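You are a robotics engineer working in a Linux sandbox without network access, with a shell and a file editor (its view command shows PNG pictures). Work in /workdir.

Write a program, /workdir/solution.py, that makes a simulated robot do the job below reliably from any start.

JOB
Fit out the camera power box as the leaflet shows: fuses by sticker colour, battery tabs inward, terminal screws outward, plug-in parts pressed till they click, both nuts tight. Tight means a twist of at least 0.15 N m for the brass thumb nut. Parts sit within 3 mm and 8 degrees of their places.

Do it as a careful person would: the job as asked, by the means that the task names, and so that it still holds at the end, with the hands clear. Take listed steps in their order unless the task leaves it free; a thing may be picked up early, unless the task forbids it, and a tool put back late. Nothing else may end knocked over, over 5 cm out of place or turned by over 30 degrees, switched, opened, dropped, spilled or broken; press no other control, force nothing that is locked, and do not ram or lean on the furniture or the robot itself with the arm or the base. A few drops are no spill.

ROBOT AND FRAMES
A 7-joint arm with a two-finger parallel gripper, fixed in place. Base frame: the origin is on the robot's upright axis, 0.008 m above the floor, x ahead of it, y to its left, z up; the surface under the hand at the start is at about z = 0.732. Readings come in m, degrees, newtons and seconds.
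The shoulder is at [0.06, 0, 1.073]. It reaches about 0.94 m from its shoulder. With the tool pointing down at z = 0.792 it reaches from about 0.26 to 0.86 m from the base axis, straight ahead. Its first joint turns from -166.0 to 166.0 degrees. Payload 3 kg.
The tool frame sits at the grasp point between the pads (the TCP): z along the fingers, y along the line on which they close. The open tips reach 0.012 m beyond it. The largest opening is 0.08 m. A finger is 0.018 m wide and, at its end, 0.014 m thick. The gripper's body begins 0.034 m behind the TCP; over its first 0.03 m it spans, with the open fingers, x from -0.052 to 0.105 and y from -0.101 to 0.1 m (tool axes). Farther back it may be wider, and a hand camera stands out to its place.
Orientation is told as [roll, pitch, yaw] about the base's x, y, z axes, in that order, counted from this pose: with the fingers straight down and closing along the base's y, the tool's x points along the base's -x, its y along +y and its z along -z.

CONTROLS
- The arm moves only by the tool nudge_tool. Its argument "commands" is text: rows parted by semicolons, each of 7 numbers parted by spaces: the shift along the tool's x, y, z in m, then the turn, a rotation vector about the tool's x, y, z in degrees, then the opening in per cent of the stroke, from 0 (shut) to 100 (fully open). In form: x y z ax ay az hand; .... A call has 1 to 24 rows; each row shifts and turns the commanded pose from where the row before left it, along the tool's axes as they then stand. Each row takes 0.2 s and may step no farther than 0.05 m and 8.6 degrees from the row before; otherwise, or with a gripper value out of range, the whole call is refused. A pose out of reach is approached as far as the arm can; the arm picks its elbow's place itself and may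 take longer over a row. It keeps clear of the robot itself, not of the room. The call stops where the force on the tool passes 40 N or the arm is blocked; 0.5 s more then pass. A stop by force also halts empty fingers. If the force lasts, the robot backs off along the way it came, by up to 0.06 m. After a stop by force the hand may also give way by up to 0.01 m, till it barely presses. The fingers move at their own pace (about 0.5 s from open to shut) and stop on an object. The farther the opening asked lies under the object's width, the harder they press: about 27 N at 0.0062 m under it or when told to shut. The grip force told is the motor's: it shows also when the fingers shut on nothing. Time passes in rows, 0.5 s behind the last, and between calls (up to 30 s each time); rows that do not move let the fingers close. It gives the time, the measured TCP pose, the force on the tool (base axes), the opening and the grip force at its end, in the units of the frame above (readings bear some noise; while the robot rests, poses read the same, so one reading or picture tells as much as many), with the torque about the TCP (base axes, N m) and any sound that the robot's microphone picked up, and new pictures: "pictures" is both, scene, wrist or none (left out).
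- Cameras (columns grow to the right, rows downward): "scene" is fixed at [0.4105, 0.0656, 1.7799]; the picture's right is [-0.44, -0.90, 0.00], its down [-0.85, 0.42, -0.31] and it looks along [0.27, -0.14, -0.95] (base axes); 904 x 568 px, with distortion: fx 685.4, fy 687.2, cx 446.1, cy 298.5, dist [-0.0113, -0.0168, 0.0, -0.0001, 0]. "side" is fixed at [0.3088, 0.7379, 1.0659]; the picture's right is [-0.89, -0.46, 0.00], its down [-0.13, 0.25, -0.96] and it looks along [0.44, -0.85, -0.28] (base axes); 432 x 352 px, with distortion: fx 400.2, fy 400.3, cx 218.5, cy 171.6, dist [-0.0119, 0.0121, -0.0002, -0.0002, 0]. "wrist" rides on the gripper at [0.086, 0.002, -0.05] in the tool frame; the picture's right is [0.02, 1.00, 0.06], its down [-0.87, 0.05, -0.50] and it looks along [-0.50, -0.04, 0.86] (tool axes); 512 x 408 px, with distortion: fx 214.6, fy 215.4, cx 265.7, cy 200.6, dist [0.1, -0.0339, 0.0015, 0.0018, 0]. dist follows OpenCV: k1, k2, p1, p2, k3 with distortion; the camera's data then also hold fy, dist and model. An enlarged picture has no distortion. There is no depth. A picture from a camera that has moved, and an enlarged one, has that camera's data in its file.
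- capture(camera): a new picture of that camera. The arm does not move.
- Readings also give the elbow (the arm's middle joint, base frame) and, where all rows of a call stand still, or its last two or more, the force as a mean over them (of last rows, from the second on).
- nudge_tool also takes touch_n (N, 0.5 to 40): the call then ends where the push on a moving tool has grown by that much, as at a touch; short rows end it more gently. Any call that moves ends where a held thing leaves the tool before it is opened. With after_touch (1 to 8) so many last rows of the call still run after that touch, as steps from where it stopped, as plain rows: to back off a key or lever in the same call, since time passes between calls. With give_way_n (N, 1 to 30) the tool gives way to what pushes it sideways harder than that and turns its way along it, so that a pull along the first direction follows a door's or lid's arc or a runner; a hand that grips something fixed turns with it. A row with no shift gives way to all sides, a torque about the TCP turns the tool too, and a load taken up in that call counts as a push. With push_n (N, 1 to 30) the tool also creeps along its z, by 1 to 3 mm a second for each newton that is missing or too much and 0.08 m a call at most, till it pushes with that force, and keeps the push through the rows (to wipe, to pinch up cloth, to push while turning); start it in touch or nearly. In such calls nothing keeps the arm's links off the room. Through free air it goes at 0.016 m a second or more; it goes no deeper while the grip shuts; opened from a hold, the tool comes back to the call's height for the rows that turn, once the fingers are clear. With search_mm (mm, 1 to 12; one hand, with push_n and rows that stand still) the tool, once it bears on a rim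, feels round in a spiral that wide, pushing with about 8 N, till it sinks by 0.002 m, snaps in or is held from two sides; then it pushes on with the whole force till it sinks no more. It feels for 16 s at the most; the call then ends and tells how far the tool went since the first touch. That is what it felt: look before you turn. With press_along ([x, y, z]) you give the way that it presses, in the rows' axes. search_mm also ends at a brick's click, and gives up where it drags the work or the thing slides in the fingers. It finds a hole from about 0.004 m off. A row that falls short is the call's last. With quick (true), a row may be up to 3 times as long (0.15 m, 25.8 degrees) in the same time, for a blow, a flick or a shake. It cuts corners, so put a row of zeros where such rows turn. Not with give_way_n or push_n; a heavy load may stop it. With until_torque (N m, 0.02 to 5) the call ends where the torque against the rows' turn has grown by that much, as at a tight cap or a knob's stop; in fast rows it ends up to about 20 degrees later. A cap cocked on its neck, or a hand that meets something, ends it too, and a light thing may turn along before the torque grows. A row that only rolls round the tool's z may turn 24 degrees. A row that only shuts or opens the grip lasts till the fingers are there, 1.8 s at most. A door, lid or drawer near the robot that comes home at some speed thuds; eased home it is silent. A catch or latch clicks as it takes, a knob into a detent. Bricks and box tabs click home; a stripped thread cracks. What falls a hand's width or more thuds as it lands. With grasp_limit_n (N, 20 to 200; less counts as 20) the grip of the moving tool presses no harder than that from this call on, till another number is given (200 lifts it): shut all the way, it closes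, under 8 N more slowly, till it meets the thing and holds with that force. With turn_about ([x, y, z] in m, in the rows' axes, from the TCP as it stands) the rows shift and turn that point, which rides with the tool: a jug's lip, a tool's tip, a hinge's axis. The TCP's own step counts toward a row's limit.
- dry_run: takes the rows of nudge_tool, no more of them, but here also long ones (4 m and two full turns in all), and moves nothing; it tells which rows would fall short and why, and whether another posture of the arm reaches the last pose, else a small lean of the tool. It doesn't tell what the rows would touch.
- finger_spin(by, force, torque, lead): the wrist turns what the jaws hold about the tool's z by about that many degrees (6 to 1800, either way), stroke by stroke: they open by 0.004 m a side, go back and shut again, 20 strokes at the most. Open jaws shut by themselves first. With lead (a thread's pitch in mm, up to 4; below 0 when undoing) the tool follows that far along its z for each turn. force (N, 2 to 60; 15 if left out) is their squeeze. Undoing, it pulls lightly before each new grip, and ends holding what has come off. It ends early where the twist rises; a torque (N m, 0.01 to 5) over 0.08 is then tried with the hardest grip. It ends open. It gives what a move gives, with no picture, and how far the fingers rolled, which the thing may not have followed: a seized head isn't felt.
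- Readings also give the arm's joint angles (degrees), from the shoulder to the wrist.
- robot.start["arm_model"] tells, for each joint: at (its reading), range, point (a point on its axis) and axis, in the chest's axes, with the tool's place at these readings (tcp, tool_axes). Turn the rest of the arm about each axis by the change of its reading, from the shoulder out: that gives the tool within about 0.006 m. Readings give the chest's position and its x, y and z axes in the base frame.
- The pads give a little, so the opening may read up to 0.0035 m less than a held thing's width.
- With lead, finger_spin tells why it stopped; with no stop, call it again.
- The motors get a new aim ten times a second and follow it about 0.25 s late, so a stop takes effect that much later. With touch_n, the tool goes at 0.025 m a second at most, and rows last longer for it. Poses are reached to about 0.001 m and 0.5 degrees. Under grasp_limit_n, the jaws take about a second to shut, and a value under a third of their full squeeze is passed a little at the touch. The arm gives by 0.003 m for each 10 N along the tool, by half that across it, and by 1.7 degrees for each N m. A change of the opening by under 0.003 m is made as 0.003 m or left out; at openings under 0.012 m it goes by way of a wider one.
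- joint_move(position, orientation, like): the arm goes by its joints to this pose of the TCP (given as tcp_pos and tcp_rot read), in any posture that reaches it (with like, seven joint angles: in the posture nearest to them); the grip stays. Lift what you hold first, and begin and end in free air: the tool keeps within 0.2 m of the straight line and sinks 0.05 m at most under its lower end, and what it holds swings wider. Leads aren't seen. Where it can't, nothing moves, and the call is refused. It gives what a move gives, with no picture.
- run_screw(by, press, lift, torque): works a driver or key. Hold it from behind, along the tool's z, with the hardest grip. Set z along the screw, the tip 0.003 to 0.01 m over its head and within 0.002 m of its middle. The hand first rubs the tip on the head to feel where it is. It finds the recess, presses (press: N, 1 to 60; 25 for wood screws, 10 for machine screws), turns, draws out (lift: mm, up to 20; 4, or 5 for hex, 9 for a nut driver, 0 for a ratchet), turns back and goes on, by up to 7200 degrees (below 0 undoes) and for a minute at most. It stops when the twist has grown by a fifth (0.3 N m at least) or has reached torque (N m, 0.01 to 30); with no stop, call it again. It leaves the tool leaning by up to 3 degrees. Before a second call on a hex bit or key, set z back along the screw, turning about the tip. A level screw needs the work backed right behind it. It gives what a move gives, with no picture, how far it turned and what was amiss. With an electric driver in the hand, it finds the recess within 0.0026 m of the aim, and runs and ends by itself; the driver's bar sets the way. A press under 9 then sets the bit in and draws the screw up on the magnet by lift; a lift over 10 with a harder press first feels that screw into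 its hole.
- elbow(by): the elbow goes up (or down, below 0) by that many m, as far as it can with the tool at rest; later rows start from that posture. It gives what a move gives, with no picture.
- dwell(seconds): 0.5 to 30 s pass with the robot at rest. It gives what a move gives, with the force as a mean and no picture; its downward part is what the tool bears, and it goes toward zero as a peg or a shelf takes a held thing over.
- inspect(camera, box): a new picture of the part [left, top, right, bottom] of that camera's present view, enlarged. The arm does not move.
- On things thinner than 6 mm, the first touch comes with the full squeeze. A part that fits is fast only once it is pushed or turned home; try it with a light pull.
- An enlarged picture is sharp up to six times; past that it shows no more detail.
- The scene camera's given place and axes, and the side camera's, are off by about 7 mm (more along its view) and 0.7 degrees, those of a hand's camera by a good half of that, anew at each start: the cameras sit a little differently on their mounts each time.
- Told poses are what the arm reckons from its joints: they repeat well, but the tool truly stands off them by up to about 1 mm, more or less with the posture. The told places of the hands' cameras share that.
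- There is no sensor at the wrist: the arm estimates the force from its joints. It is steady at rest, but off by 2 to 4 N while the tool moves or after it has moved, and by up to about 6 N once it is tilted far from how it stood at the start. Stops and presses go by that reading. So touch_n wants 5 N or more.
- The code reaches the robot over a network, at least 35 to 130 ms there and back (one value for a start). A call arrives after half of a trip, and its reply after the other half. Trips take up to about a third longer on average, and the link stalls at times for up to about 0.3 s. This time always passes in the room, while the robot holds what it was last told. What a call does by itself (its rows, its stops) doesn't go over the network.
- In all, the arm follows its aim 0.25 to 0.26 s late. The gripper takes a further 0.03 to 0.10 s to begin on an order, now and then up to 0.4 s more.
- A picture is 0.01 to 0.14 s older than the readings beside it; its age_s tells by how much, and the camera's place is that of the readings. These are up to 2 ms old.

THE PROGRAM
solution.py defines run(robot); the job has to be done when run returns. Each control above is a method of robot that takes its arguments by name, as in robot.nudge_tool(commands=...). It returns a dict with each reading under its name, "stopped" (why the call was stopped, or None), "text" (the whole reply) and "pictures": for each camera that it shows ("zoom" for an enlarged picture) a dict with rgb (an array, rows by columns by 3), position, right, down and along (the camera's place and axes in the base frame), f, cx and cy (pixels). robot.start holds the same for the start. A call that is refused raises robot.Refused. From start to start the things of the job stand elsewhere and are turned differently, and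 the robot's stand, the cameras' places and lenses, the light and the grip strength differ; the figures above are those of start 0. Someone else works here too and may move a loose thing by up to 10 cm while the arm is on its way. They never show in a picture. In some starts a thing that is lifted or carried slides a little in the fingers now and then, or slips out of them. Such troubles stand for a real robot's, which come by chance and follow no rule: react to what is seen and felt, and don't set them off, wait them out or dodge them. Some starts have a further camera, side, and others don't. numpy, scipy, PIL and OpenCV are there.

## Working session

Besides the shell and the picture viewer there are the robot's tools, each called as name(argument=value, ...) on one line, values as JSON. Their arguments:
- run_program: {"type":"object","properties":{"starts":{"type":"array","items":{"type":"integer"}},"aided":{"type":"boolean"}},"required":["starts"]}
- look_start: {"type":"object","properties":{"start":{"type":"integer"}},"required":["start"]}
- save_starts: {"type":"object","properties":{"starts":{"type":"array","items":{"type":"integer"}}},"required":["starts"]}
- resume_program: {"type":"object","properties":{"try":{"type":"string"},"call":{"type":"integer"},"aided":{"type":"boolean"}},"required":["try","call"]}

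Start 0 reads:
time_s: 0.0
tcp_pos: [0.434, 0.064, 1.0529]
tcp_rot: [0.0, 0.0, 0.0]
force: [0.0, 0.0, 0.0]
torque: [0.0, 0.01, 0.01]
finger_gap: 0.0801
gripper_force: 0.0
joint angles: [9.1, -28.7, 0.5, 150.1, 0.3, 58.6, 9.4]
elbow: [-0.0181, -0.0119, 1.3899]
chest position: [-0.0, -0.0, 1.073]
chest axes: [[1.0, 0.0, 0.0], [0.0, 1.0, 0.0], [0.0, 0.0, 1.0]]
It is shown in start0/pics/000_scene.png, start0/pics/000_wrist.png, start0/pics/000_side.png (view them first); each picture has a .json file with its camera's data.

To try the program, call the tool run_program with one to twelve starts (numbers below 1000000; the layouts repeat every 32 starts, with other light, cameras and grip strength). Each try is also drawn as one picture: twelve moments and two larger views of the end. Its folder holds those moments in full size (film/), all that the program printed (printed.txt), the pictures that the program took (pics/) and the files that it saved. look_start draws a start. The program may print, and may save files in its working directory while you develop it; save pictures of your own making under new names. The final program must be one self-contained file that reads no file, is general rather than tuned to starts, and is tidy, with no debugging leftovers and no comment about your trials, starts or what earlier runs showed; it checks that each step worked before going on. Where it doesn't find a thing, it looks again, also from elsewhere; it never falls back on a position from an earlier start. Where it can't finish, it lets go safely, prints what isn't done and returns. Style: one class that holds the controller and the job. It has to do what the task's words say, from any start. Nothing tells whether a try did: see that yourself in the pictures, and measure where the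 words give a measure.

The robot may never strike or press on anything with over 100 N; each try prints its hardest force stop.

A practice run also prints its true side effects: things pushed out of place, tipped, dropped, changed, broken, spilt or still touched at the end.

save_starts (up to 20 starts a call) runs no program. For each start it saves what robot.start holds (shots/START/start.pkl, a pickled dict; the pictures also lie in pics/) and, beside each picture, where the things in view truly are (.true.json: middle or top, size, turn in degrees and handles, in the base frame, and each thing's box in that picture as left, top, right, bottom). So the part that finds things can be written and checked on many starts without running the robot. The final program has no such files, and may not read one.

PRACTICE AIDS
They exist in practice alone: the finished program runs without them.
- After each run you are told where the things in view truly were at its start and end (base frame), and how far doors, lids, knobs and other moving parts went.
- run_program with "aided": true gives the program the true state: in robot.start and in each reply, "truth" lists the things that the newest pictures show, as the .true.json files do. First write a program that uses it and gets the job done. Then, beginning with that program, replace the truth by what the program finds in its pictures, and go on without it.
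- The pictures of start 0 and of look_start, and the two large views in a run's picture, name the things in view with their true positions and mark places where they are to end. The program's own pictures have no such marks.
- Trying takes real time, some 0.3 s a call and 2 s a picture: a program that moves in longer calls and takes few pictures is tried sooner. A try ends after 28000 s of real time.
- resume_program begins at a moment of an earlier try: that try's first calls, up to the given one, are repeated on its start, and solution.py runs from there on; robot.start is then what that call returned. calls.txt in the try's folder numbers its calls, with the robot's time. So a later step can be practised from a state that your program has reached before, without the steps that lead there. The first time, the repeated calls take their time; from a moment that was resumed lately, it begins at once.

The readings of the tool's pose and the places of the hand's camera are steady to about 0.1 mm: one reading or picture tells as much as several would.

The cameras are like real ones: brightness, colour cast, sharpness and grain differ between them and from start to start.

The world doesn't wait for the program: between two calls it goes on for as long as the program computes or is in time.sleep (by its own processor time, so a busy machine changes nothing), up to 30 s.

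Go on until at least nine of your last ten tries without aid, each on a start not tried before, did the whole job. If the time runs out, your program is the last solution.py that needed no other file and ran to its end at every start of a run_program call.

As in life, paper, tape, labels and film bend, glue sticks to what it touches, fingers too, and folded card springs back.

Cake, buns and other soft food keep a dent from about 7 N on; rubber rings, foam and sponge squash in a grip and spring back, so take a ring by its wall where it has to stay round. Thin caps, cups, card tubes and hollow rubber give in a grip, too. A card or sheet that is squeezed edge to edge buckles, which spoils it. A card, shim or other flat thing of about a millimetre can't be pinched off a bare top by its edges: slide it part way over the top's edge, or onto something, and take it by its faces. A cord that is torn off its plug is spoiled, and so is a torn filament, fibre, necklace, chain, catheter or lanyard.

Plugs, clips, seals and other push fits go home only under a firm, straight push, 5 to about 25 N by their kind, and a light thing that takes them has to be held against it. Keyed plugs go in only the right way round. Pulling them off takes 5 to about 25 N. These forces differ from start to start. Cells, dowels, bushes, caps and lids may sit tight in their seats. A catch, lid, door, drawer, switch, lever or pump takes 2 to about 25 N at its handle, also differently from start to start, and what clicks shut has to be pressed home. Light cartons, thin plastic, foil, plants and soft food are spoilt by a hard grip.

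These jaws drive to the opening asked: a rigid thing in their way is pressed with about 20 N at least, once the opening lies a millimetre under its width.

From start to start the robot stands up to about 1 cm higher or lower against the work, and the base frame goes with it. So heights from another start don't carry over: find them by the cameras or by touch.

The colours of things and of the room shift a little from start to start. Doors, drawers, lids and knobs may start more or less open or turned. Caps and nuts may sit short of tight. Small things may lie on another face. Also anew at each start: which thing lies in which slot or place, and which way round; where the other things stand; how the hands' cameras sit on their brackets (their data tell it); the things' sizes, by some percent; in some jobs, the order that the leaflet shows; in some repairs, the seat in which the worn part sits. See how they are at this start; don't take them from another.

```bash
cd /workdir; ls -laR . | head -50; cat start0/pics/*.json; nproc; free -g; python3 -c "import cv2, scipy, numpy; print(cv2.__version__, scipy.__version__, numpy.__version__)"
```

```text
.:
total 16
drwxr-xr-x  4 agent agent 4096 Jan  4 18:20 .
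drwxr-xr-x 22 root  root  4096 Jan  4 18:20 ..
drwxr-xr-x  2 agent agent 4096 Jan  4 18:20 pics
drwxr-xr-x  3 agent agent 4096 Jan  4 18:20 start0

./pics:
total 8
drwxr-xr-x 2 agent agent 4096 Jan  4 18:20 .
drwxr-xr-x 4 agent agent 4096 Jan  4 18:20 ..

./start0:
total 12
drwxr-xr-x 3 agent agent 4096 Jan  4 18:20 .
drwxr-xr-x 4 agent agent 4096 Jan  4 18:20 ..
drwxr-xr-x 2 agent agent 4096 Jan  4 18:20 pics

./start0/pics:
total 1332
drwxr-xr-x 2 agent agent   4096 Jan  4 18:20 .
drwxr-xr-x 3 agent agent   4096 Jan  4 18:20 ..
-rw-r--r-- 1 agent agent    276 Jan  1  1970 000_scene.json
-rw-r--r-- 1 agent agent 798860 Jan  1  1970 000_scene.png
-rw-r--r-- 1 agent agent    276 Jan  1  1970 000_side.json
-rw-r--r-- 1 agent agent 201016 Jan  1  1970 000_side.png
-rw-r--r-- 1 agent agent    274 Jan  1  1970 000_wrist.json
-rw-r--r-- 1 agent agent 334097 Jan  1  1970 000_wrist.png
{"position": [0.4105, 0.0656, 1.7799], "right": [-0.4433, -0.8964, 0.0], "down": [-0.8535, 0.4221, -0.3056], "along": [0.2739, -0.1355, -0.9522], "f": 685.4, "cx": 446.1, "cy": 298.5, "fy": 687.2, "dist": [-0.0113, -0.0168, 0.0, -0.0001, 0], "model": "radial", "age_s": 0.104}{"position": [0.3088, 0.7379, 1.0659], "right": [-0.8904, -0.4552, 0.0], "down": [-0.127, 0.2484, -0.9603], "along": [0.4371, -0.855, -0.279], "f": 400.2, "cx": 218.5, "cy": 171.6, "fy": 400.3, "dist": [-0.0119, 0.0121, -0.0002, -0.0002, 0], "model": "radial", "age_s": 0.037}{"position": [0.3476, 0.0651, 1.1029], "right": [-0.0251, 0.998, -0.0596], "down": [0.8654, 0.0515, 0.4985], "along": [0.5004, -0.0391, -0.8649], "f": 214.6, "cx": 265.7, "cy": 200.6, "fy": 215.4, "dist": [0.1, -0.0339, 0.0015, 0.0018, 0], "model": "radial", "age_s": 0.019}2
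               total        used        free      shared  buff/cache   available
Mem:               3           0           3           0           0           3
Swap:              0           0           0
4.12.0 1.16.1 2.3.5
```

View /workdir/start0/pics/000_scene.png

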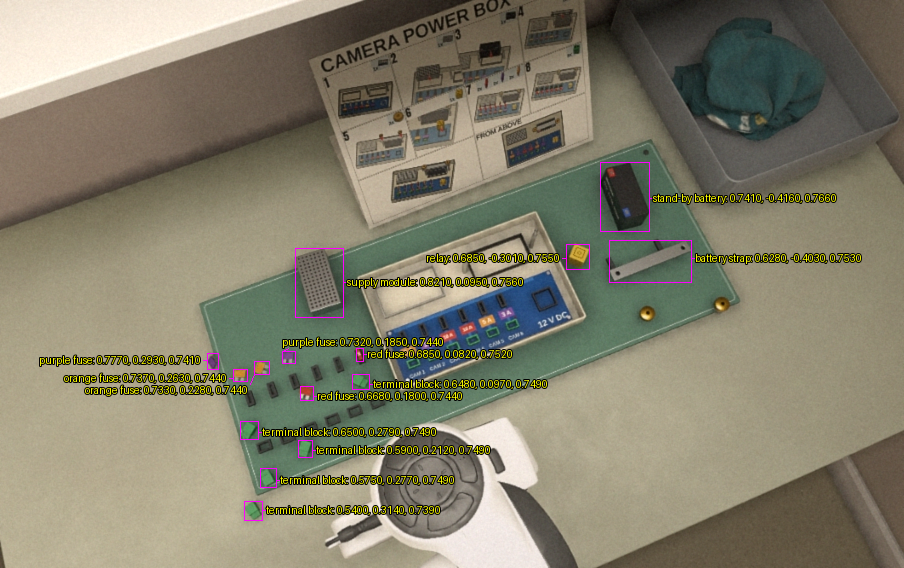

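View /workdir/start0/pics/000_wrist.png

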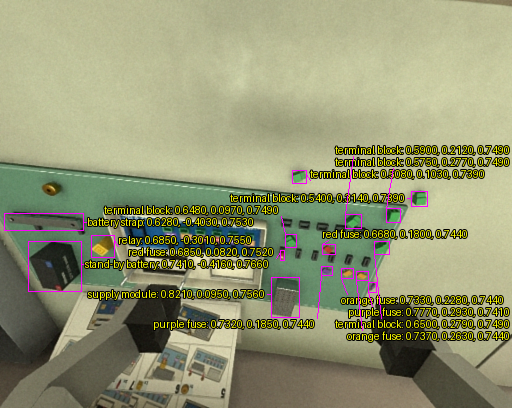

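View /workdir/start0/pics/000_side.png

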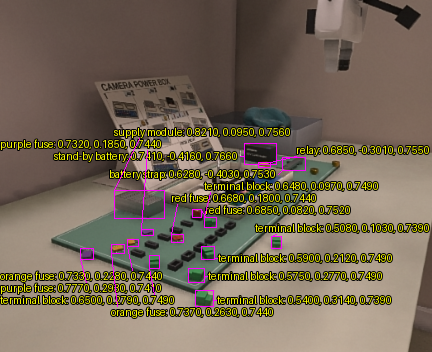

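save_starts(starts=[0,1,2,3,4,5,6,7,8,9,10,11,12,13,14,15])

```text
shots/0: start.pkl, pics/000_scene.true.json, pics/000_wrist.true.json, pics/000_side.true.json
shots/1: start.pkl, pics/000_scene.true.json, pics/000_wrist.true.json, pics/000_side.true.json
shots/2: start.pkl, pics/000_scene.true.json, pics/000_wrist.true.json, pics/000_side.true.json
shots/3: start.pkl, pics/000_scene.true.json, pics/000_wrist.true.json, pics/000_side.true.json
shots/4: start.pkl, pics/000_scene.true.json, pics/000_wrist.true.json, pics/000_side.true.json
shots/5: start.pkl, pics/000_scene.true.json, pics/000_wrist.true.json, pics/000_side.true.json
shots/6: start.pkl, pics/000_scene.true.json, pics/000_wrist.true.json, pics/000_side.true.json
shots/7: start.pkl, pics/000_scene.true.json, pics/000_wrist.true.json, pics/000_side.true.json
shots/8: start.pkl, pics/000_scene.true.json, pics/000_wrist.true.json, pics/000_side.true.json
shots/9: start.pkl, pics/000_scene.true.json, pics/000_wrist.true.json, pics/000_side.true.json
shots/10: start.pkl, pics/000_scene.true.json, pics/000_wrist.true.json, pics/000_side.true.json
shots/11: start.pkl, pics/000_scene.true.json, pics/000_wrist.true.json, pics/000_side.true.json
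shots/12: start.pkl, pics/000_scene.true.json, pics/000_wrist.true.json, pics/000_side.true.json
shots/13: start.pkl, pics/000_scene.true.json, pics/000_wrist.true.json, pics/000_side.true.json
shots/14: start.pkl, pics/000_scene.true.json, pics/000_wrist.true.json, pics/000_side.true.json
shots/15: start.pkl, pics/000_scene.true.json, pics/000_wrist.true.json, pics/000_side.true.json
```

```bash
cd /workdir; cat > solution.py <<'EOF'
import numpy as np
from PIL import Image
def run(robot):
    s = robot.start
    print({k:v for k,v in s.items() if k not in ('pictures','truth')})
    for t in s.get('truth', []): print(t)
    print([m for m in dir(robot)])
    for box in ([300,0,600,235],[310,30,460,130],[400,10,600,130],[320,100,480,230],[450,50,600,190],[350,200,600,400],[560,140,750,330],[190,330,400,530],[270,235,370,330]):
        r = robot.inspect(camera='scene', box=box)
        print(r['text'])
        print({k:(v.shape if k=='rgb' else v) for k,v in r['pictures']['zoom'].items()})
EOF
```

```text
(no output)
```

run_program(starts=[0], aided=true)

```text
start 0: the program ran to its end; ended at 1 s after 9 calls; force stops 0; side effects: none; picture: runs/002_start0/film.png
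truly, at the start (base frame, m): stand-by battery middle [0.741, -0.416, 0.766], turned 170.0 degrees; battery strap middle [0.628, -0.403, 0.753], turned 87.0 degrees; orange fuse middle [0.733, 0.228, 0.744], turned -131.0 degrees; terminal block middle [0.54, 0.314, 0.739], turned 101.0 degrees; purple fuse middle [0.777, 0.293, 0.741], turned 87.0 degrees; terminal block middle [0.508, 0.103, 0.739], turned 22.0 degrees; red fuse middle [0.668, 0.18, 0.744], turned 140.0 degrees; terminal block middle [0.65, 0.279, 0.749], turned 37.0 degrees; red fuse middle [0.685, 0.082, 0.752], turned -94.0 degrees; terminal block middle [0.575, 0.277, 0.749], turned -84.0 degrees; orange fuse middle [0.737, 0.263, 0.744], turned 152.0 degrees; terminal block middle [0.648, 0.097, 0.749], turned 129.0 degrees; purple fuse middle [0.732, 0.185, 0.744], turned 154.0 degrees; terminal block middle [0.59, 0.212, 0.749], turned 50.0 degrees; relay middle [0.685, -0.301, 0.755], turned 40.0 degrees; supply module middle [0.821, 0.095, 0.756], turned 173.0 degrees
truly, at the end (base frame, m): stand-by battery middle [0.741, -0.416, 0.766], turned 170.0 degrees; battery strap middle [0.628, -0.403, 0.753], turned 87.0 degrees; orange fuse middle [0.733, 0.228, 0.744], turned -131.0 degrees; terminal block middle [0.54, 0.314, 0.739], turned 101.0 degrees; purple fuse middle [0.777, 0.293, 0.741], turned 87.0 degrees; terminal block middle [0.508, 0.103, 0.739], turned 22.0 degrees; red fuse middle [0.668, 0.18, 0.744], turned 140.0 degrees; terminal block middle [0.65, 0.279, 0.749], turned 37.0 degrees; red fuse middle [0.685, 0.082, 0.752], turned -94.0 degrees; terminal block middle [0.575, 0.277, 0.749], turned -84.0 degrees; orange fuse middle [0.737, 0.263, 0.744], turned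 152.0 degrees; terminal block middle [0.648, 0.097, 0.749], turned 129.0 degrees; purple fuse middle [0.732, 0.185, 0.744], turned 154.0 degrees; terminal block middle [0.59, 0.212, 0.749], turned 50.0 degrees; relay middle [0.685, -0.301, 0.755], turned 40.0 degrees; supply module middle [0.821, 0.095, 0.756], turned 173.0 degrees
660.5, 'cx': 442.4, 'cy': 723.9, 'age_s': 0.041, 'rgb': (571, 904, 3)}
5.68 times; it has an f, cx and cy of its own
{'position': array([0.4105, 0.0656, 1.7799]), 'right': array([-0.4433, -0.8964,  0.    ]), 'down': array([-0.8535,  0.4221, -0.3056]), 'along': array([ 0.2739, -0.1355, -0.9522]), 'f': 3896.3, 'cx': 800.2, 'cy': 1526.7, 'age_s': 0.064, 'rgb': (571, 904, 3)}
4.50 times; it has an f, cx and cy of its own
{'position': array([0.4105, 0.0656, 1.7799]), 'right': array([-0.4433, -0.8964,  0.    ]), 'down': array([-0.8535,  0.4221, -0.3056]), 'along': array([ 0.2739, -0.1355, -0.9522]), 'f': 3087.6, 'cx': 207.9, 'cy': 1314.5, 'age_s': 0.088, 'rgb': (571, 904, 3)}
4.39 times; it has an f, cx and cy of its own
{'position': array([0.4105, 0.0656, 1.7799]), 'right': array([-0.4433, -0.8964,  0.    ]), 'down': array([-0.8535,  0.4221, -0.3056]), 'along': array([ 0.2739, -0.1355, -0.9522]), 'f': 3009.6, 'cx': 654.7, 'cy': 870.6, 'age_s': 0.102, 'rgb': (571, 904, 3)}
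4.07 times; it has an f, cx and cy of its own
{'position': array([0.4105, 0.0656, 1.7799]), 'right': array([-0.4433, -0.8964,  0.    ]), 'down': array([-0.8535,  0.4221, -0.3056]), 'along': array([ 0.2739, -0.1355, -0.9522]), 'f': 2786.8, 'cx': 130.2, 'cy': 1010.5, 'age_s': 0.059, 'rgb': (571, 904, 3)}
2.86 times; it has an f, cx and cy of its own
{'position': array([0.4105, 0.0656, 1.7799]), 'right': array([-0.4433, -0.8964,  0.    ]), 'down': array([-0.8535,  0.4221, -0.3056]), 'along': array([ 0.2739, -0.1355, -0.9522]), 'f': 1958.9, 'cx': 369.1, 'cy': 281.0, 'age_s': 0.082, 'rgb': (571, 904, 3)}
3.00 times; it has an f, cx and cy of its own
{'position': array([0.4105, 0.0656, 1.7799]), 'right': array([-0.4433, -0.8964,  0.    ]), 'down': array([-0.8535,  0.4221, -0.3056]), 'along': array([ 0.2739, -0.1355, -0.9522]), 'f': 2055.4, 'cx': -176.5, 'cy': 475.9, 'age_s': 0.086, 'rgb': (571, 904, 3)}
2.85 times; it has an f, cx and cy of its own
{'position': array([0.4105, 0.0656, 1.7799]), 'right': array([-0.4433, -0.8964,  0.    ]), 'down': array([-0.8535,  0.4221, -0.3056]), 'along': array([ 0.2739, -0.1355, -0.9522]), 'f': 1952.3, 'cx': 883.7, 'cy': -89.7, 'age_s': 0.043, 'rgb': (571, 904, 3)}
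6.02 times; it has an f, cx and cy of its own
{'position': array([0.4105, 0.0656, 1.7799]), 'right': array([-0.4433, -0.8964,  0.    ]), 'down': array([-0.8535,  0.4221, -0.3056]), 'along': array([ 0.2739, -0.1355, -0.9522]), 'f': 4123.8, 'cx': 1211.2, 'cy': 381.3, 'age_s': 0.067, 'rgb': (571, 904, 3)}
```

```bash
cd /workdir; ls -R runs/002_start0; head -c 9000 runs/002_start0/printed.txt; cat shots/0/pics/000_scene.true.json | head -c 3000
```

```text
runs/002_start0:
calls.txt
film
film.png
pics
printed.txt
solution.py

runs/002_start0/film:
00_0s.png
01_0s.png
02_0s.png
03_0s.png
04_0s.png
05_0s.png
06_1s.png
07_1s.png
08_1s.png
09_1s.png
10_1s.png
11_1s.png

runs/002_start0/pics:
000_scene.json
000_scene.png
000_side.json
000_side.png
000_wrist.json
000_wrist.png
001_zoom.json
001_zoom.png
002_zoom.json
002_zoom.png
003_zoom.json
003_zoom.png
004_zoom.json
004_zoom.png
005_zoom.json
005_zoom.png
006_zoom.json
006_zoom.png
007_zoom.json
007_zoom.png
008_zoom.json
008_zoom.png
009_zoom.json
009_zoom.png
{'stopped': None, 'text': 'time_s: 0.0\ntcp_pos: [0.434, 0.064, 1.0529]\ntcp_rot: [0.0, 0.0, 0.0]\nforce: [0.0, 0.0, 0.0]\ntorque: [0.0, 0.01, 0.01]\nfinger_gap: 0.0801\ngripper_force: 0.0\njoint angles: [9.1, -28.7, 0.5, 150.1, 0.3, 58.6, 9.4]\nelbow: [-0.0181, -0.0119, 1.3899]\nchest position: [-0.0, -0.0, 1.073]\nchest axes: [[1.0, 0.0, 0.0], [0.0, 1.0, 0.0], [0.0, 0.0, 1.0]]', 'time_s': 0.0, 'tcp_pos': [0.434, 0.064, 1.0529], 'tcp_rot': [0.0, 0.0, 0.0], 'force': [0.0, 0.0, 0.0], 'torque': [0.0, 0.01, 0.01], 'finger_gap': 0.0801, 'gripper_force': 0.0, 'joint angles': [9.1, -28.7, 0.5, 150.1, 0.3, 58.6, 9.4], 'elbow': [-0.0181, -0.0119, 1.3899], 'chest position': [-0.0, -0.0, 1.073], 'chest axes': [[1.0, 0.0, 0.0], [0.0, 1.0, 0.0], [0.0, 0.0, 1.0]], 'arm_model': {'at':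 [9.15, -28.66, 0.52, 150.11, 0.3, 58.59, 9.45], 'range': [[-164.0, 164.0], [-99.0, 99.0], [-164.0, 164.0], [6.0, 174.0], [-164.0, 164.0], [-33.0, 179.0], [-209.0, 119.0]], 'point': [[0.06, 0.0, 0.0], [0.06, 0.0, 0.0], [-0.0896, -0.0241, 0.2773], [-0.0183, -0.0119, 0.3169], [0.3473, 0.0494, 0.1869], [0.3473, 0.0494, 0.1869], [0.434, 0.0639, 0.0798]], 'axis': [[0.0, 0.0, 1.0], [-0.159, 0.9873, 0.0], [-0.4735, -0.0763, 0.8775], [-0.1668, 0.986, -0.0043], [0.8415, 0.1401, -0.5217], [-0.1642, 0.9864, 0.0001], [-0.0006, 0.0, -1.0]], 'slides': [False, False, False, False, False, False, False], 'tcp': [0.4339, 0.0639, -0.0202], 'tool_axes': [[-1.0, 0.0, 0.0006], [0.0, 1.0, 0.0], [-0.0006, 0.0, -1.0]]}}
{'name': 'stand-by battery', 'centre': [0.741, -0.416, 0.766], 'size': [0.094, 0.042, 0.05], 'yaw': 170.0, 'tilt': 0, 'foot_top_z': [0.741, 0.792]}
{'name': 'battery strap', 'centre': [0.628, -0.403, 0.753], 'size': [0.139, 0.019, 0.008], 'yaw': 87.0, 'tilt': 0, 'foot_top_z': [0.749, 0.757]}
{'name': 'orange fuse', 'centre': [0.733, 0.228, 0.744], 'size': [0.005, 0.018, 0.018], 'yaw': -131.0, 'tilt': 88, 'foot_top_z': [0.741, 0.746]}
{'name': 'terminal block', 'centre': [0.54, 0.314, 0.739], 'size': [0.015, 0.014, 0.022], 'yaw': 101.0, 'tilt': 90, 'foot_top_z': [0.732, 0.746]}
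{'name': 'purple fuse', 'centre': [0.777, 0.293, 0.741], 'size': [0.005, 0.018, 0.018], 'yaw': 87.0, 'tilt': 125, 'foot_top_z': [0.732, 0.751]}
{'name': 'terminal block', 'centre': [0.508, 0.103, 0.739], 'size': [0.015, 0.014, 0.022], 'yaw': 22.0, 'tilt': 90, 'foot_top_z': [0.732, 0.746]}
{'name': 'red fuse', 'centre': [0.668, 0.18, 0.744], 'size': [0.005, 0.018, 0.018], 'yaw': 140.0, 'tilt': 88, 'foot_top_z': [0.741, 0.746]}
{'name': 'terminal block', 'centre': [0.65, 0.279, 0.749], 'size': [0.015, 0.014, 0.022], 'yaw': 37.0, 'tilt': 90, 'foot_top_z': [0.741, 0.756]}
{'name': 'red fuse', 'centre': [0.685, 0.082, 0.752], 'size': [0.005, 0.018, 0.018], 'yaw': -94.0, 'tilt': 0, 'foot_top_z': [0.743, 0.761]}
{'name': 'terminal block', 'centre': [0.575, 0.277, 0.749], 'size': [0.015, 0.014, 0.022], 'yaw': -84.0, 'tilt': 90, 'foot_top_z': [0.741, 0.756]}
{'name': 'orange fuse', 'centre': [0.737, 0.263, 0.744], 'size': [0.005, 0.018, 0.018], 'yaw': 152.0, 'tilt': 88, 'foot_top_z': [0.741, 0.746]}
{'name': 'terminal block', 'centre': [0.648, 0.097, 0.749], 'size': [0.015, 0.014, 0.022], 'yaw': 129.0, 'tilt': 90, 'foot_top_z': [0.741, 0.756]}
{'name': 'purple fuse', 'centre': [0.732, 0.185, 0.744], 'size': [0.005, 0.018, 0.018], 'yaw': 154.0, 'tilt': 88, 'foot_top_z': [0.741, 0.746]}
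{'name': 'terminal block', 'centre': [0.59, 0.212, 0.749], 'size': [0.015, 0.014, 0.022], 'yaw': 50.0, 'tilt': 90, 'foot_top_z': [0.741, 0.756]}
{'name': 'relay', 'centre': [0.685, -0.301, 0.755], 'size': [0.025, 0.025, 0.027], 'yaw': 40.0, 'tilt': 0, 'foot_top_z': [0.741, 0.768]}
{'name': 'supply module', 'centre': [0.821, 0.095, 0.756], 'size': [0.097, 0.049, 0.029], 'yaw': 173.0, 'tilt': 0, 'foot_top_z': [0.741, 0.77]}
['Refused', '__class__', '__copy__', '__deepcopy__', '__delattr__', '__dict__', '__dir__', '__doc__', '__eq__', '__firstlineno__', '__format__', '__ge__', '__getattr__', '__getattribute__', '__getstate__', '__gt__', '__hash__', '__init__', '__init_subclass__', '__le__', '__lt__', '__module__', '__ne__', '__new__', '__reduce__', '__reduce_ex__', '__repr__', '__setattr__', '__sizeof__', '__static_attributes__', '__str__', '__subclasshook__', '__weakref__', '_answer', '_n', 'start']
2.42 times; it has an f, cx and cy of its own
{'position': array([0.4105, 0.0656, 1.7799]), 'right': array([-0.4433, -0.8964,  0.    ]), 'down': array([-0.8535,  0.4221, -0.3056]), 'along': array([ 0.2739, -0.1355, -0.9522]), 'f': 1660.5, 'cx': 442.4, 'cy': 723.9, 'age_s': 0.041, 'rgb': (571, 904, 3)}
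5.68 times; it has an f, cx and cy of its own
{'position': array([0.4105, 0.0656, 1.7799]), 'right': array([-0.4433, -0.8964,  0.    ]), 'down': array([-0.8535,  0.4221, -0.3056]), 'along': array([ 0.2739, -0.1355, -0.9522]), 'f': 3896.3, 'cx': 800.2, 'cy': 1526.7, 'age_s': 0.064, 'rgb': (571, 904, 3)}
4.50 times; it has an f, cx and cy of its own
{'position': array([0.4105, 0.0656, 1.7799]), 'right': array([-0.4433, -0.8964,  0.    ]), 'down': array([-0.8535,  0.4221, -0.3056]), 'along': array([ 0.2739, -0.1355, -0.9522]), 'f': 3087.6, 'cx': 207.9, 'cy': 1314.5, 'age_s': 0.088, 'rgb': (571, 904, 3)}
4.39 times; it has an f, cx and cy of its own
{'position': array([0.4105, 0.0656, 1.7799]), 'right': array([-0.4433, -0.8964,  0.    ]), 'down': array([-0.8535,  0.4221, -0.3056]), 'along': array([ 0.2739, -0.1355, -0.9522]), 'f': 3009.6, 'cx': 654.7, 'cy': 870.6, 'age_s': 0.102, 'rgb': (571, 904, 3)}
4.07 times; it has an f, cx and cy of its own
{'position': array([0.4105, 0.0656, 1.7799]), 'right': array([-0.4433, -0.8964,  0.    ]), 'down': array([-0.8535,  0.4221, -0.3056]), 'along': array([ 0.2739, -0.1355, -0.9522]), 'f': 2786.8, 'cx': 130.2, 'cy': 1010.5, 'age_s': 0.059, 'rgb': (571, 904, 3)}
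2.86 times; it has an f, cx and cy of its own
{'position': array([0.4105, 0.0656, 1.7799]), 'right': array([-0.4433, -0.8964,  0.    ]), 'down': array([-0.8535,  0.4221, -0.3056]), 'along': array([ 0.2739, -0.1355, -0.9522]), 'f': 1958.9, 'cx': 369.1, 'cy': 281.0, 'age_s': 0.082, 'rgb': (571, 904, 3)}
3.00 times; it has an f, cx and cy of its own
{'position': array([0.4105, 0.0656, 1.7799]), 'right': array([-0.4433, -0.8964,  0.    ]), 'down': array([-0.8535,  0.4221, -0.3056]), 'along': array([ 0.2739, -0.1355, -0.9522]), 'f': 2055.4, 'cx': -176.5, 'cy': 475.9, 'age_s': 0.086, 'rgb': (571, 904, 3)}
2.85 times; it has an f, cx and cy of its own
{'position': array([0.4105, 0.0656, 1.7799]), 'right': array([-0.4433, -0.8964,  0.    ]), 'down': array([-0.8535,  0.4221, -0.3056]), 'along': array([ 0.2739, -0.1355, -0.9522]), 'f': 1952.3, 'cx': 883.7, 'cy': -89.7, 'age_s': 0.043, 'rgb': (571, 904, 3)}
6.02 times; it has an f, cx and cy of its own
{'position': array([0.4105, 0.0656, 1.7799]), 'right': array([-0.4433, -0.8964,  0.    ]), 'down': array([-0.8535,  0.4221, -0.3056]), 'along': array([ 0.2739, -0.1355, -0.9522]), 'f': 4123.8, 'cx': 1211.2, 'cy': 381.3, 'age_s': 0.067, 'rgb': (571, 904, 3)}
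{"time_s": 0.0, "things": [{"name": "stand-by battery", "centre": [0.741, -0.416, 0.766], "size": [0.094, 0.042, 0.05], "yaw": 170.0, "tilt": 0, "foot_top_z": [0.741, 0.792], "box": [600, 162, 649, 231]}, {"name": "battery strap", "centre": [0.628, -0.403, 0.753], "size": [0.139, 0.019, 0.008], "yaw": 87.0, "tilt": 0, "foot_top_z": [0.749, 0.757], "box": [609, 240, 691, 282]}, {"name": "orange fuse", "centre": [0.733, 0.228, 0.744], "size": [0.005, 0.018, 0.018], "yaw": -131.0, "tilt": 88, "foot_top_z": [0.741, 0.746], "box": [254, 361, 269, 374]}, {"name": "terminal block", "centre": [0.54, 0.314, 0.739], "size": [0.015, 0.014, 0.022], "yaw": 101.0, "tilt": 90, "foot_top_z": [0.732, 0.746], "box": [244, 501, 262, 520]}, {"name": "purple fuse", "centre": [0.777, 0.293, 0.741], "size": [0.005, 0.018, 0.018], "yaw": 87.0, "tilt": 125, "foot_top_z": [0.732, 0.751], "box": [207, 353, 218, 369]}, {"name": "terminal block", "centre": [0.508, 0.103, 0.739], "size": [0.015, 0.014, 0.022], "yaw": 22.0, "tilt": 90, "foot_top_z": [0.732, 0.746]}, {"name": "red fuse", "centre": [0.668, 0.18, 0.744], "size": [0.005, 0.018, 0.018], "yaw": 140.0, "tilt": 88, "foot_top_z": [0.741, 0.746], "box": [300, 386, 313, 400]}, {"name": "terminal block", "centre": [0.65, 0.279, 0.749], "size": [0.015, 0.014, 0.022], "yaw": 37.0, "tilt": 90, "foot_top_z": [0.741, 0.756], "box": [240, 421, 258, 439]}, {"name": "red fuse", "centre": [0.685, 0.082, 0.752], "size": [0.005, 0.018, 0.018], "yaw": -94.0, "tilt": 0, "foot_top_z": [0.743, 0.761], "box": [356, 348, 363, 361]}, {"name": "terminal block", "centre": [0.575, 0.277, 0.749], "size": [0.015, 0.014, 0.022], "yaw": -84.0, "tilt": 90, "foot_top_z": [0.741, 0.756], "box": [260, 468, 276, 487]}, {"name": "orange fuse", "centre": [0.737, 0.263, 0.744],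 "size": [0.005, 0.018, 0.018], "yaw": 152.0, "tilt": 88, "foot_top_z": [0.741, 0.746], "box": [233, 369, 247, 381]}, {"name": "terminal block", "centre": [0.648, 0.097, 0.749], "size": [0.015, 0.014, 0.022], "yaw": 129.0, "tilt": 90, "foot_top_z": [0.741, 0.756], "box": [352, 374, 369, 389]}, {"name": "purple fuse", "centre": [0.732, 0.185, 0.744], "size": [0.005, 0.018, 0.018], "yaw": 154.0, "tilt": 88, "foot_top_z": [0.741, 0.746], "box": [282, 351, 295, 363]}, {"name": "terminal block", "centre": [0.59, 0.212, 0.749], "size": [0.015, 0.014, 0.022], "yaw": 50.0, "tilt": 90, "foot_top_z": [0.741, 0.756], "box": [298, 440, 312, 457]}, {"name": "relay", "centre": [0.685, -0.301, 0.755], "size": [0.025, 0.025, 0.027], "yaw": 40.0, "tilt": 0, "foot_top_z": [0.741, 0.768], "box": [566, 244, 589, 269]}, {"name": "supply module", "centre": [0.821, 0.095, 0.756], "size": [0.097, 0.049, 0.029], "yaw": 173.0, "tilt": 0, "foot_top_z": [0.741, 0.77], "box": [295, 248, 343, 317]}]}
```

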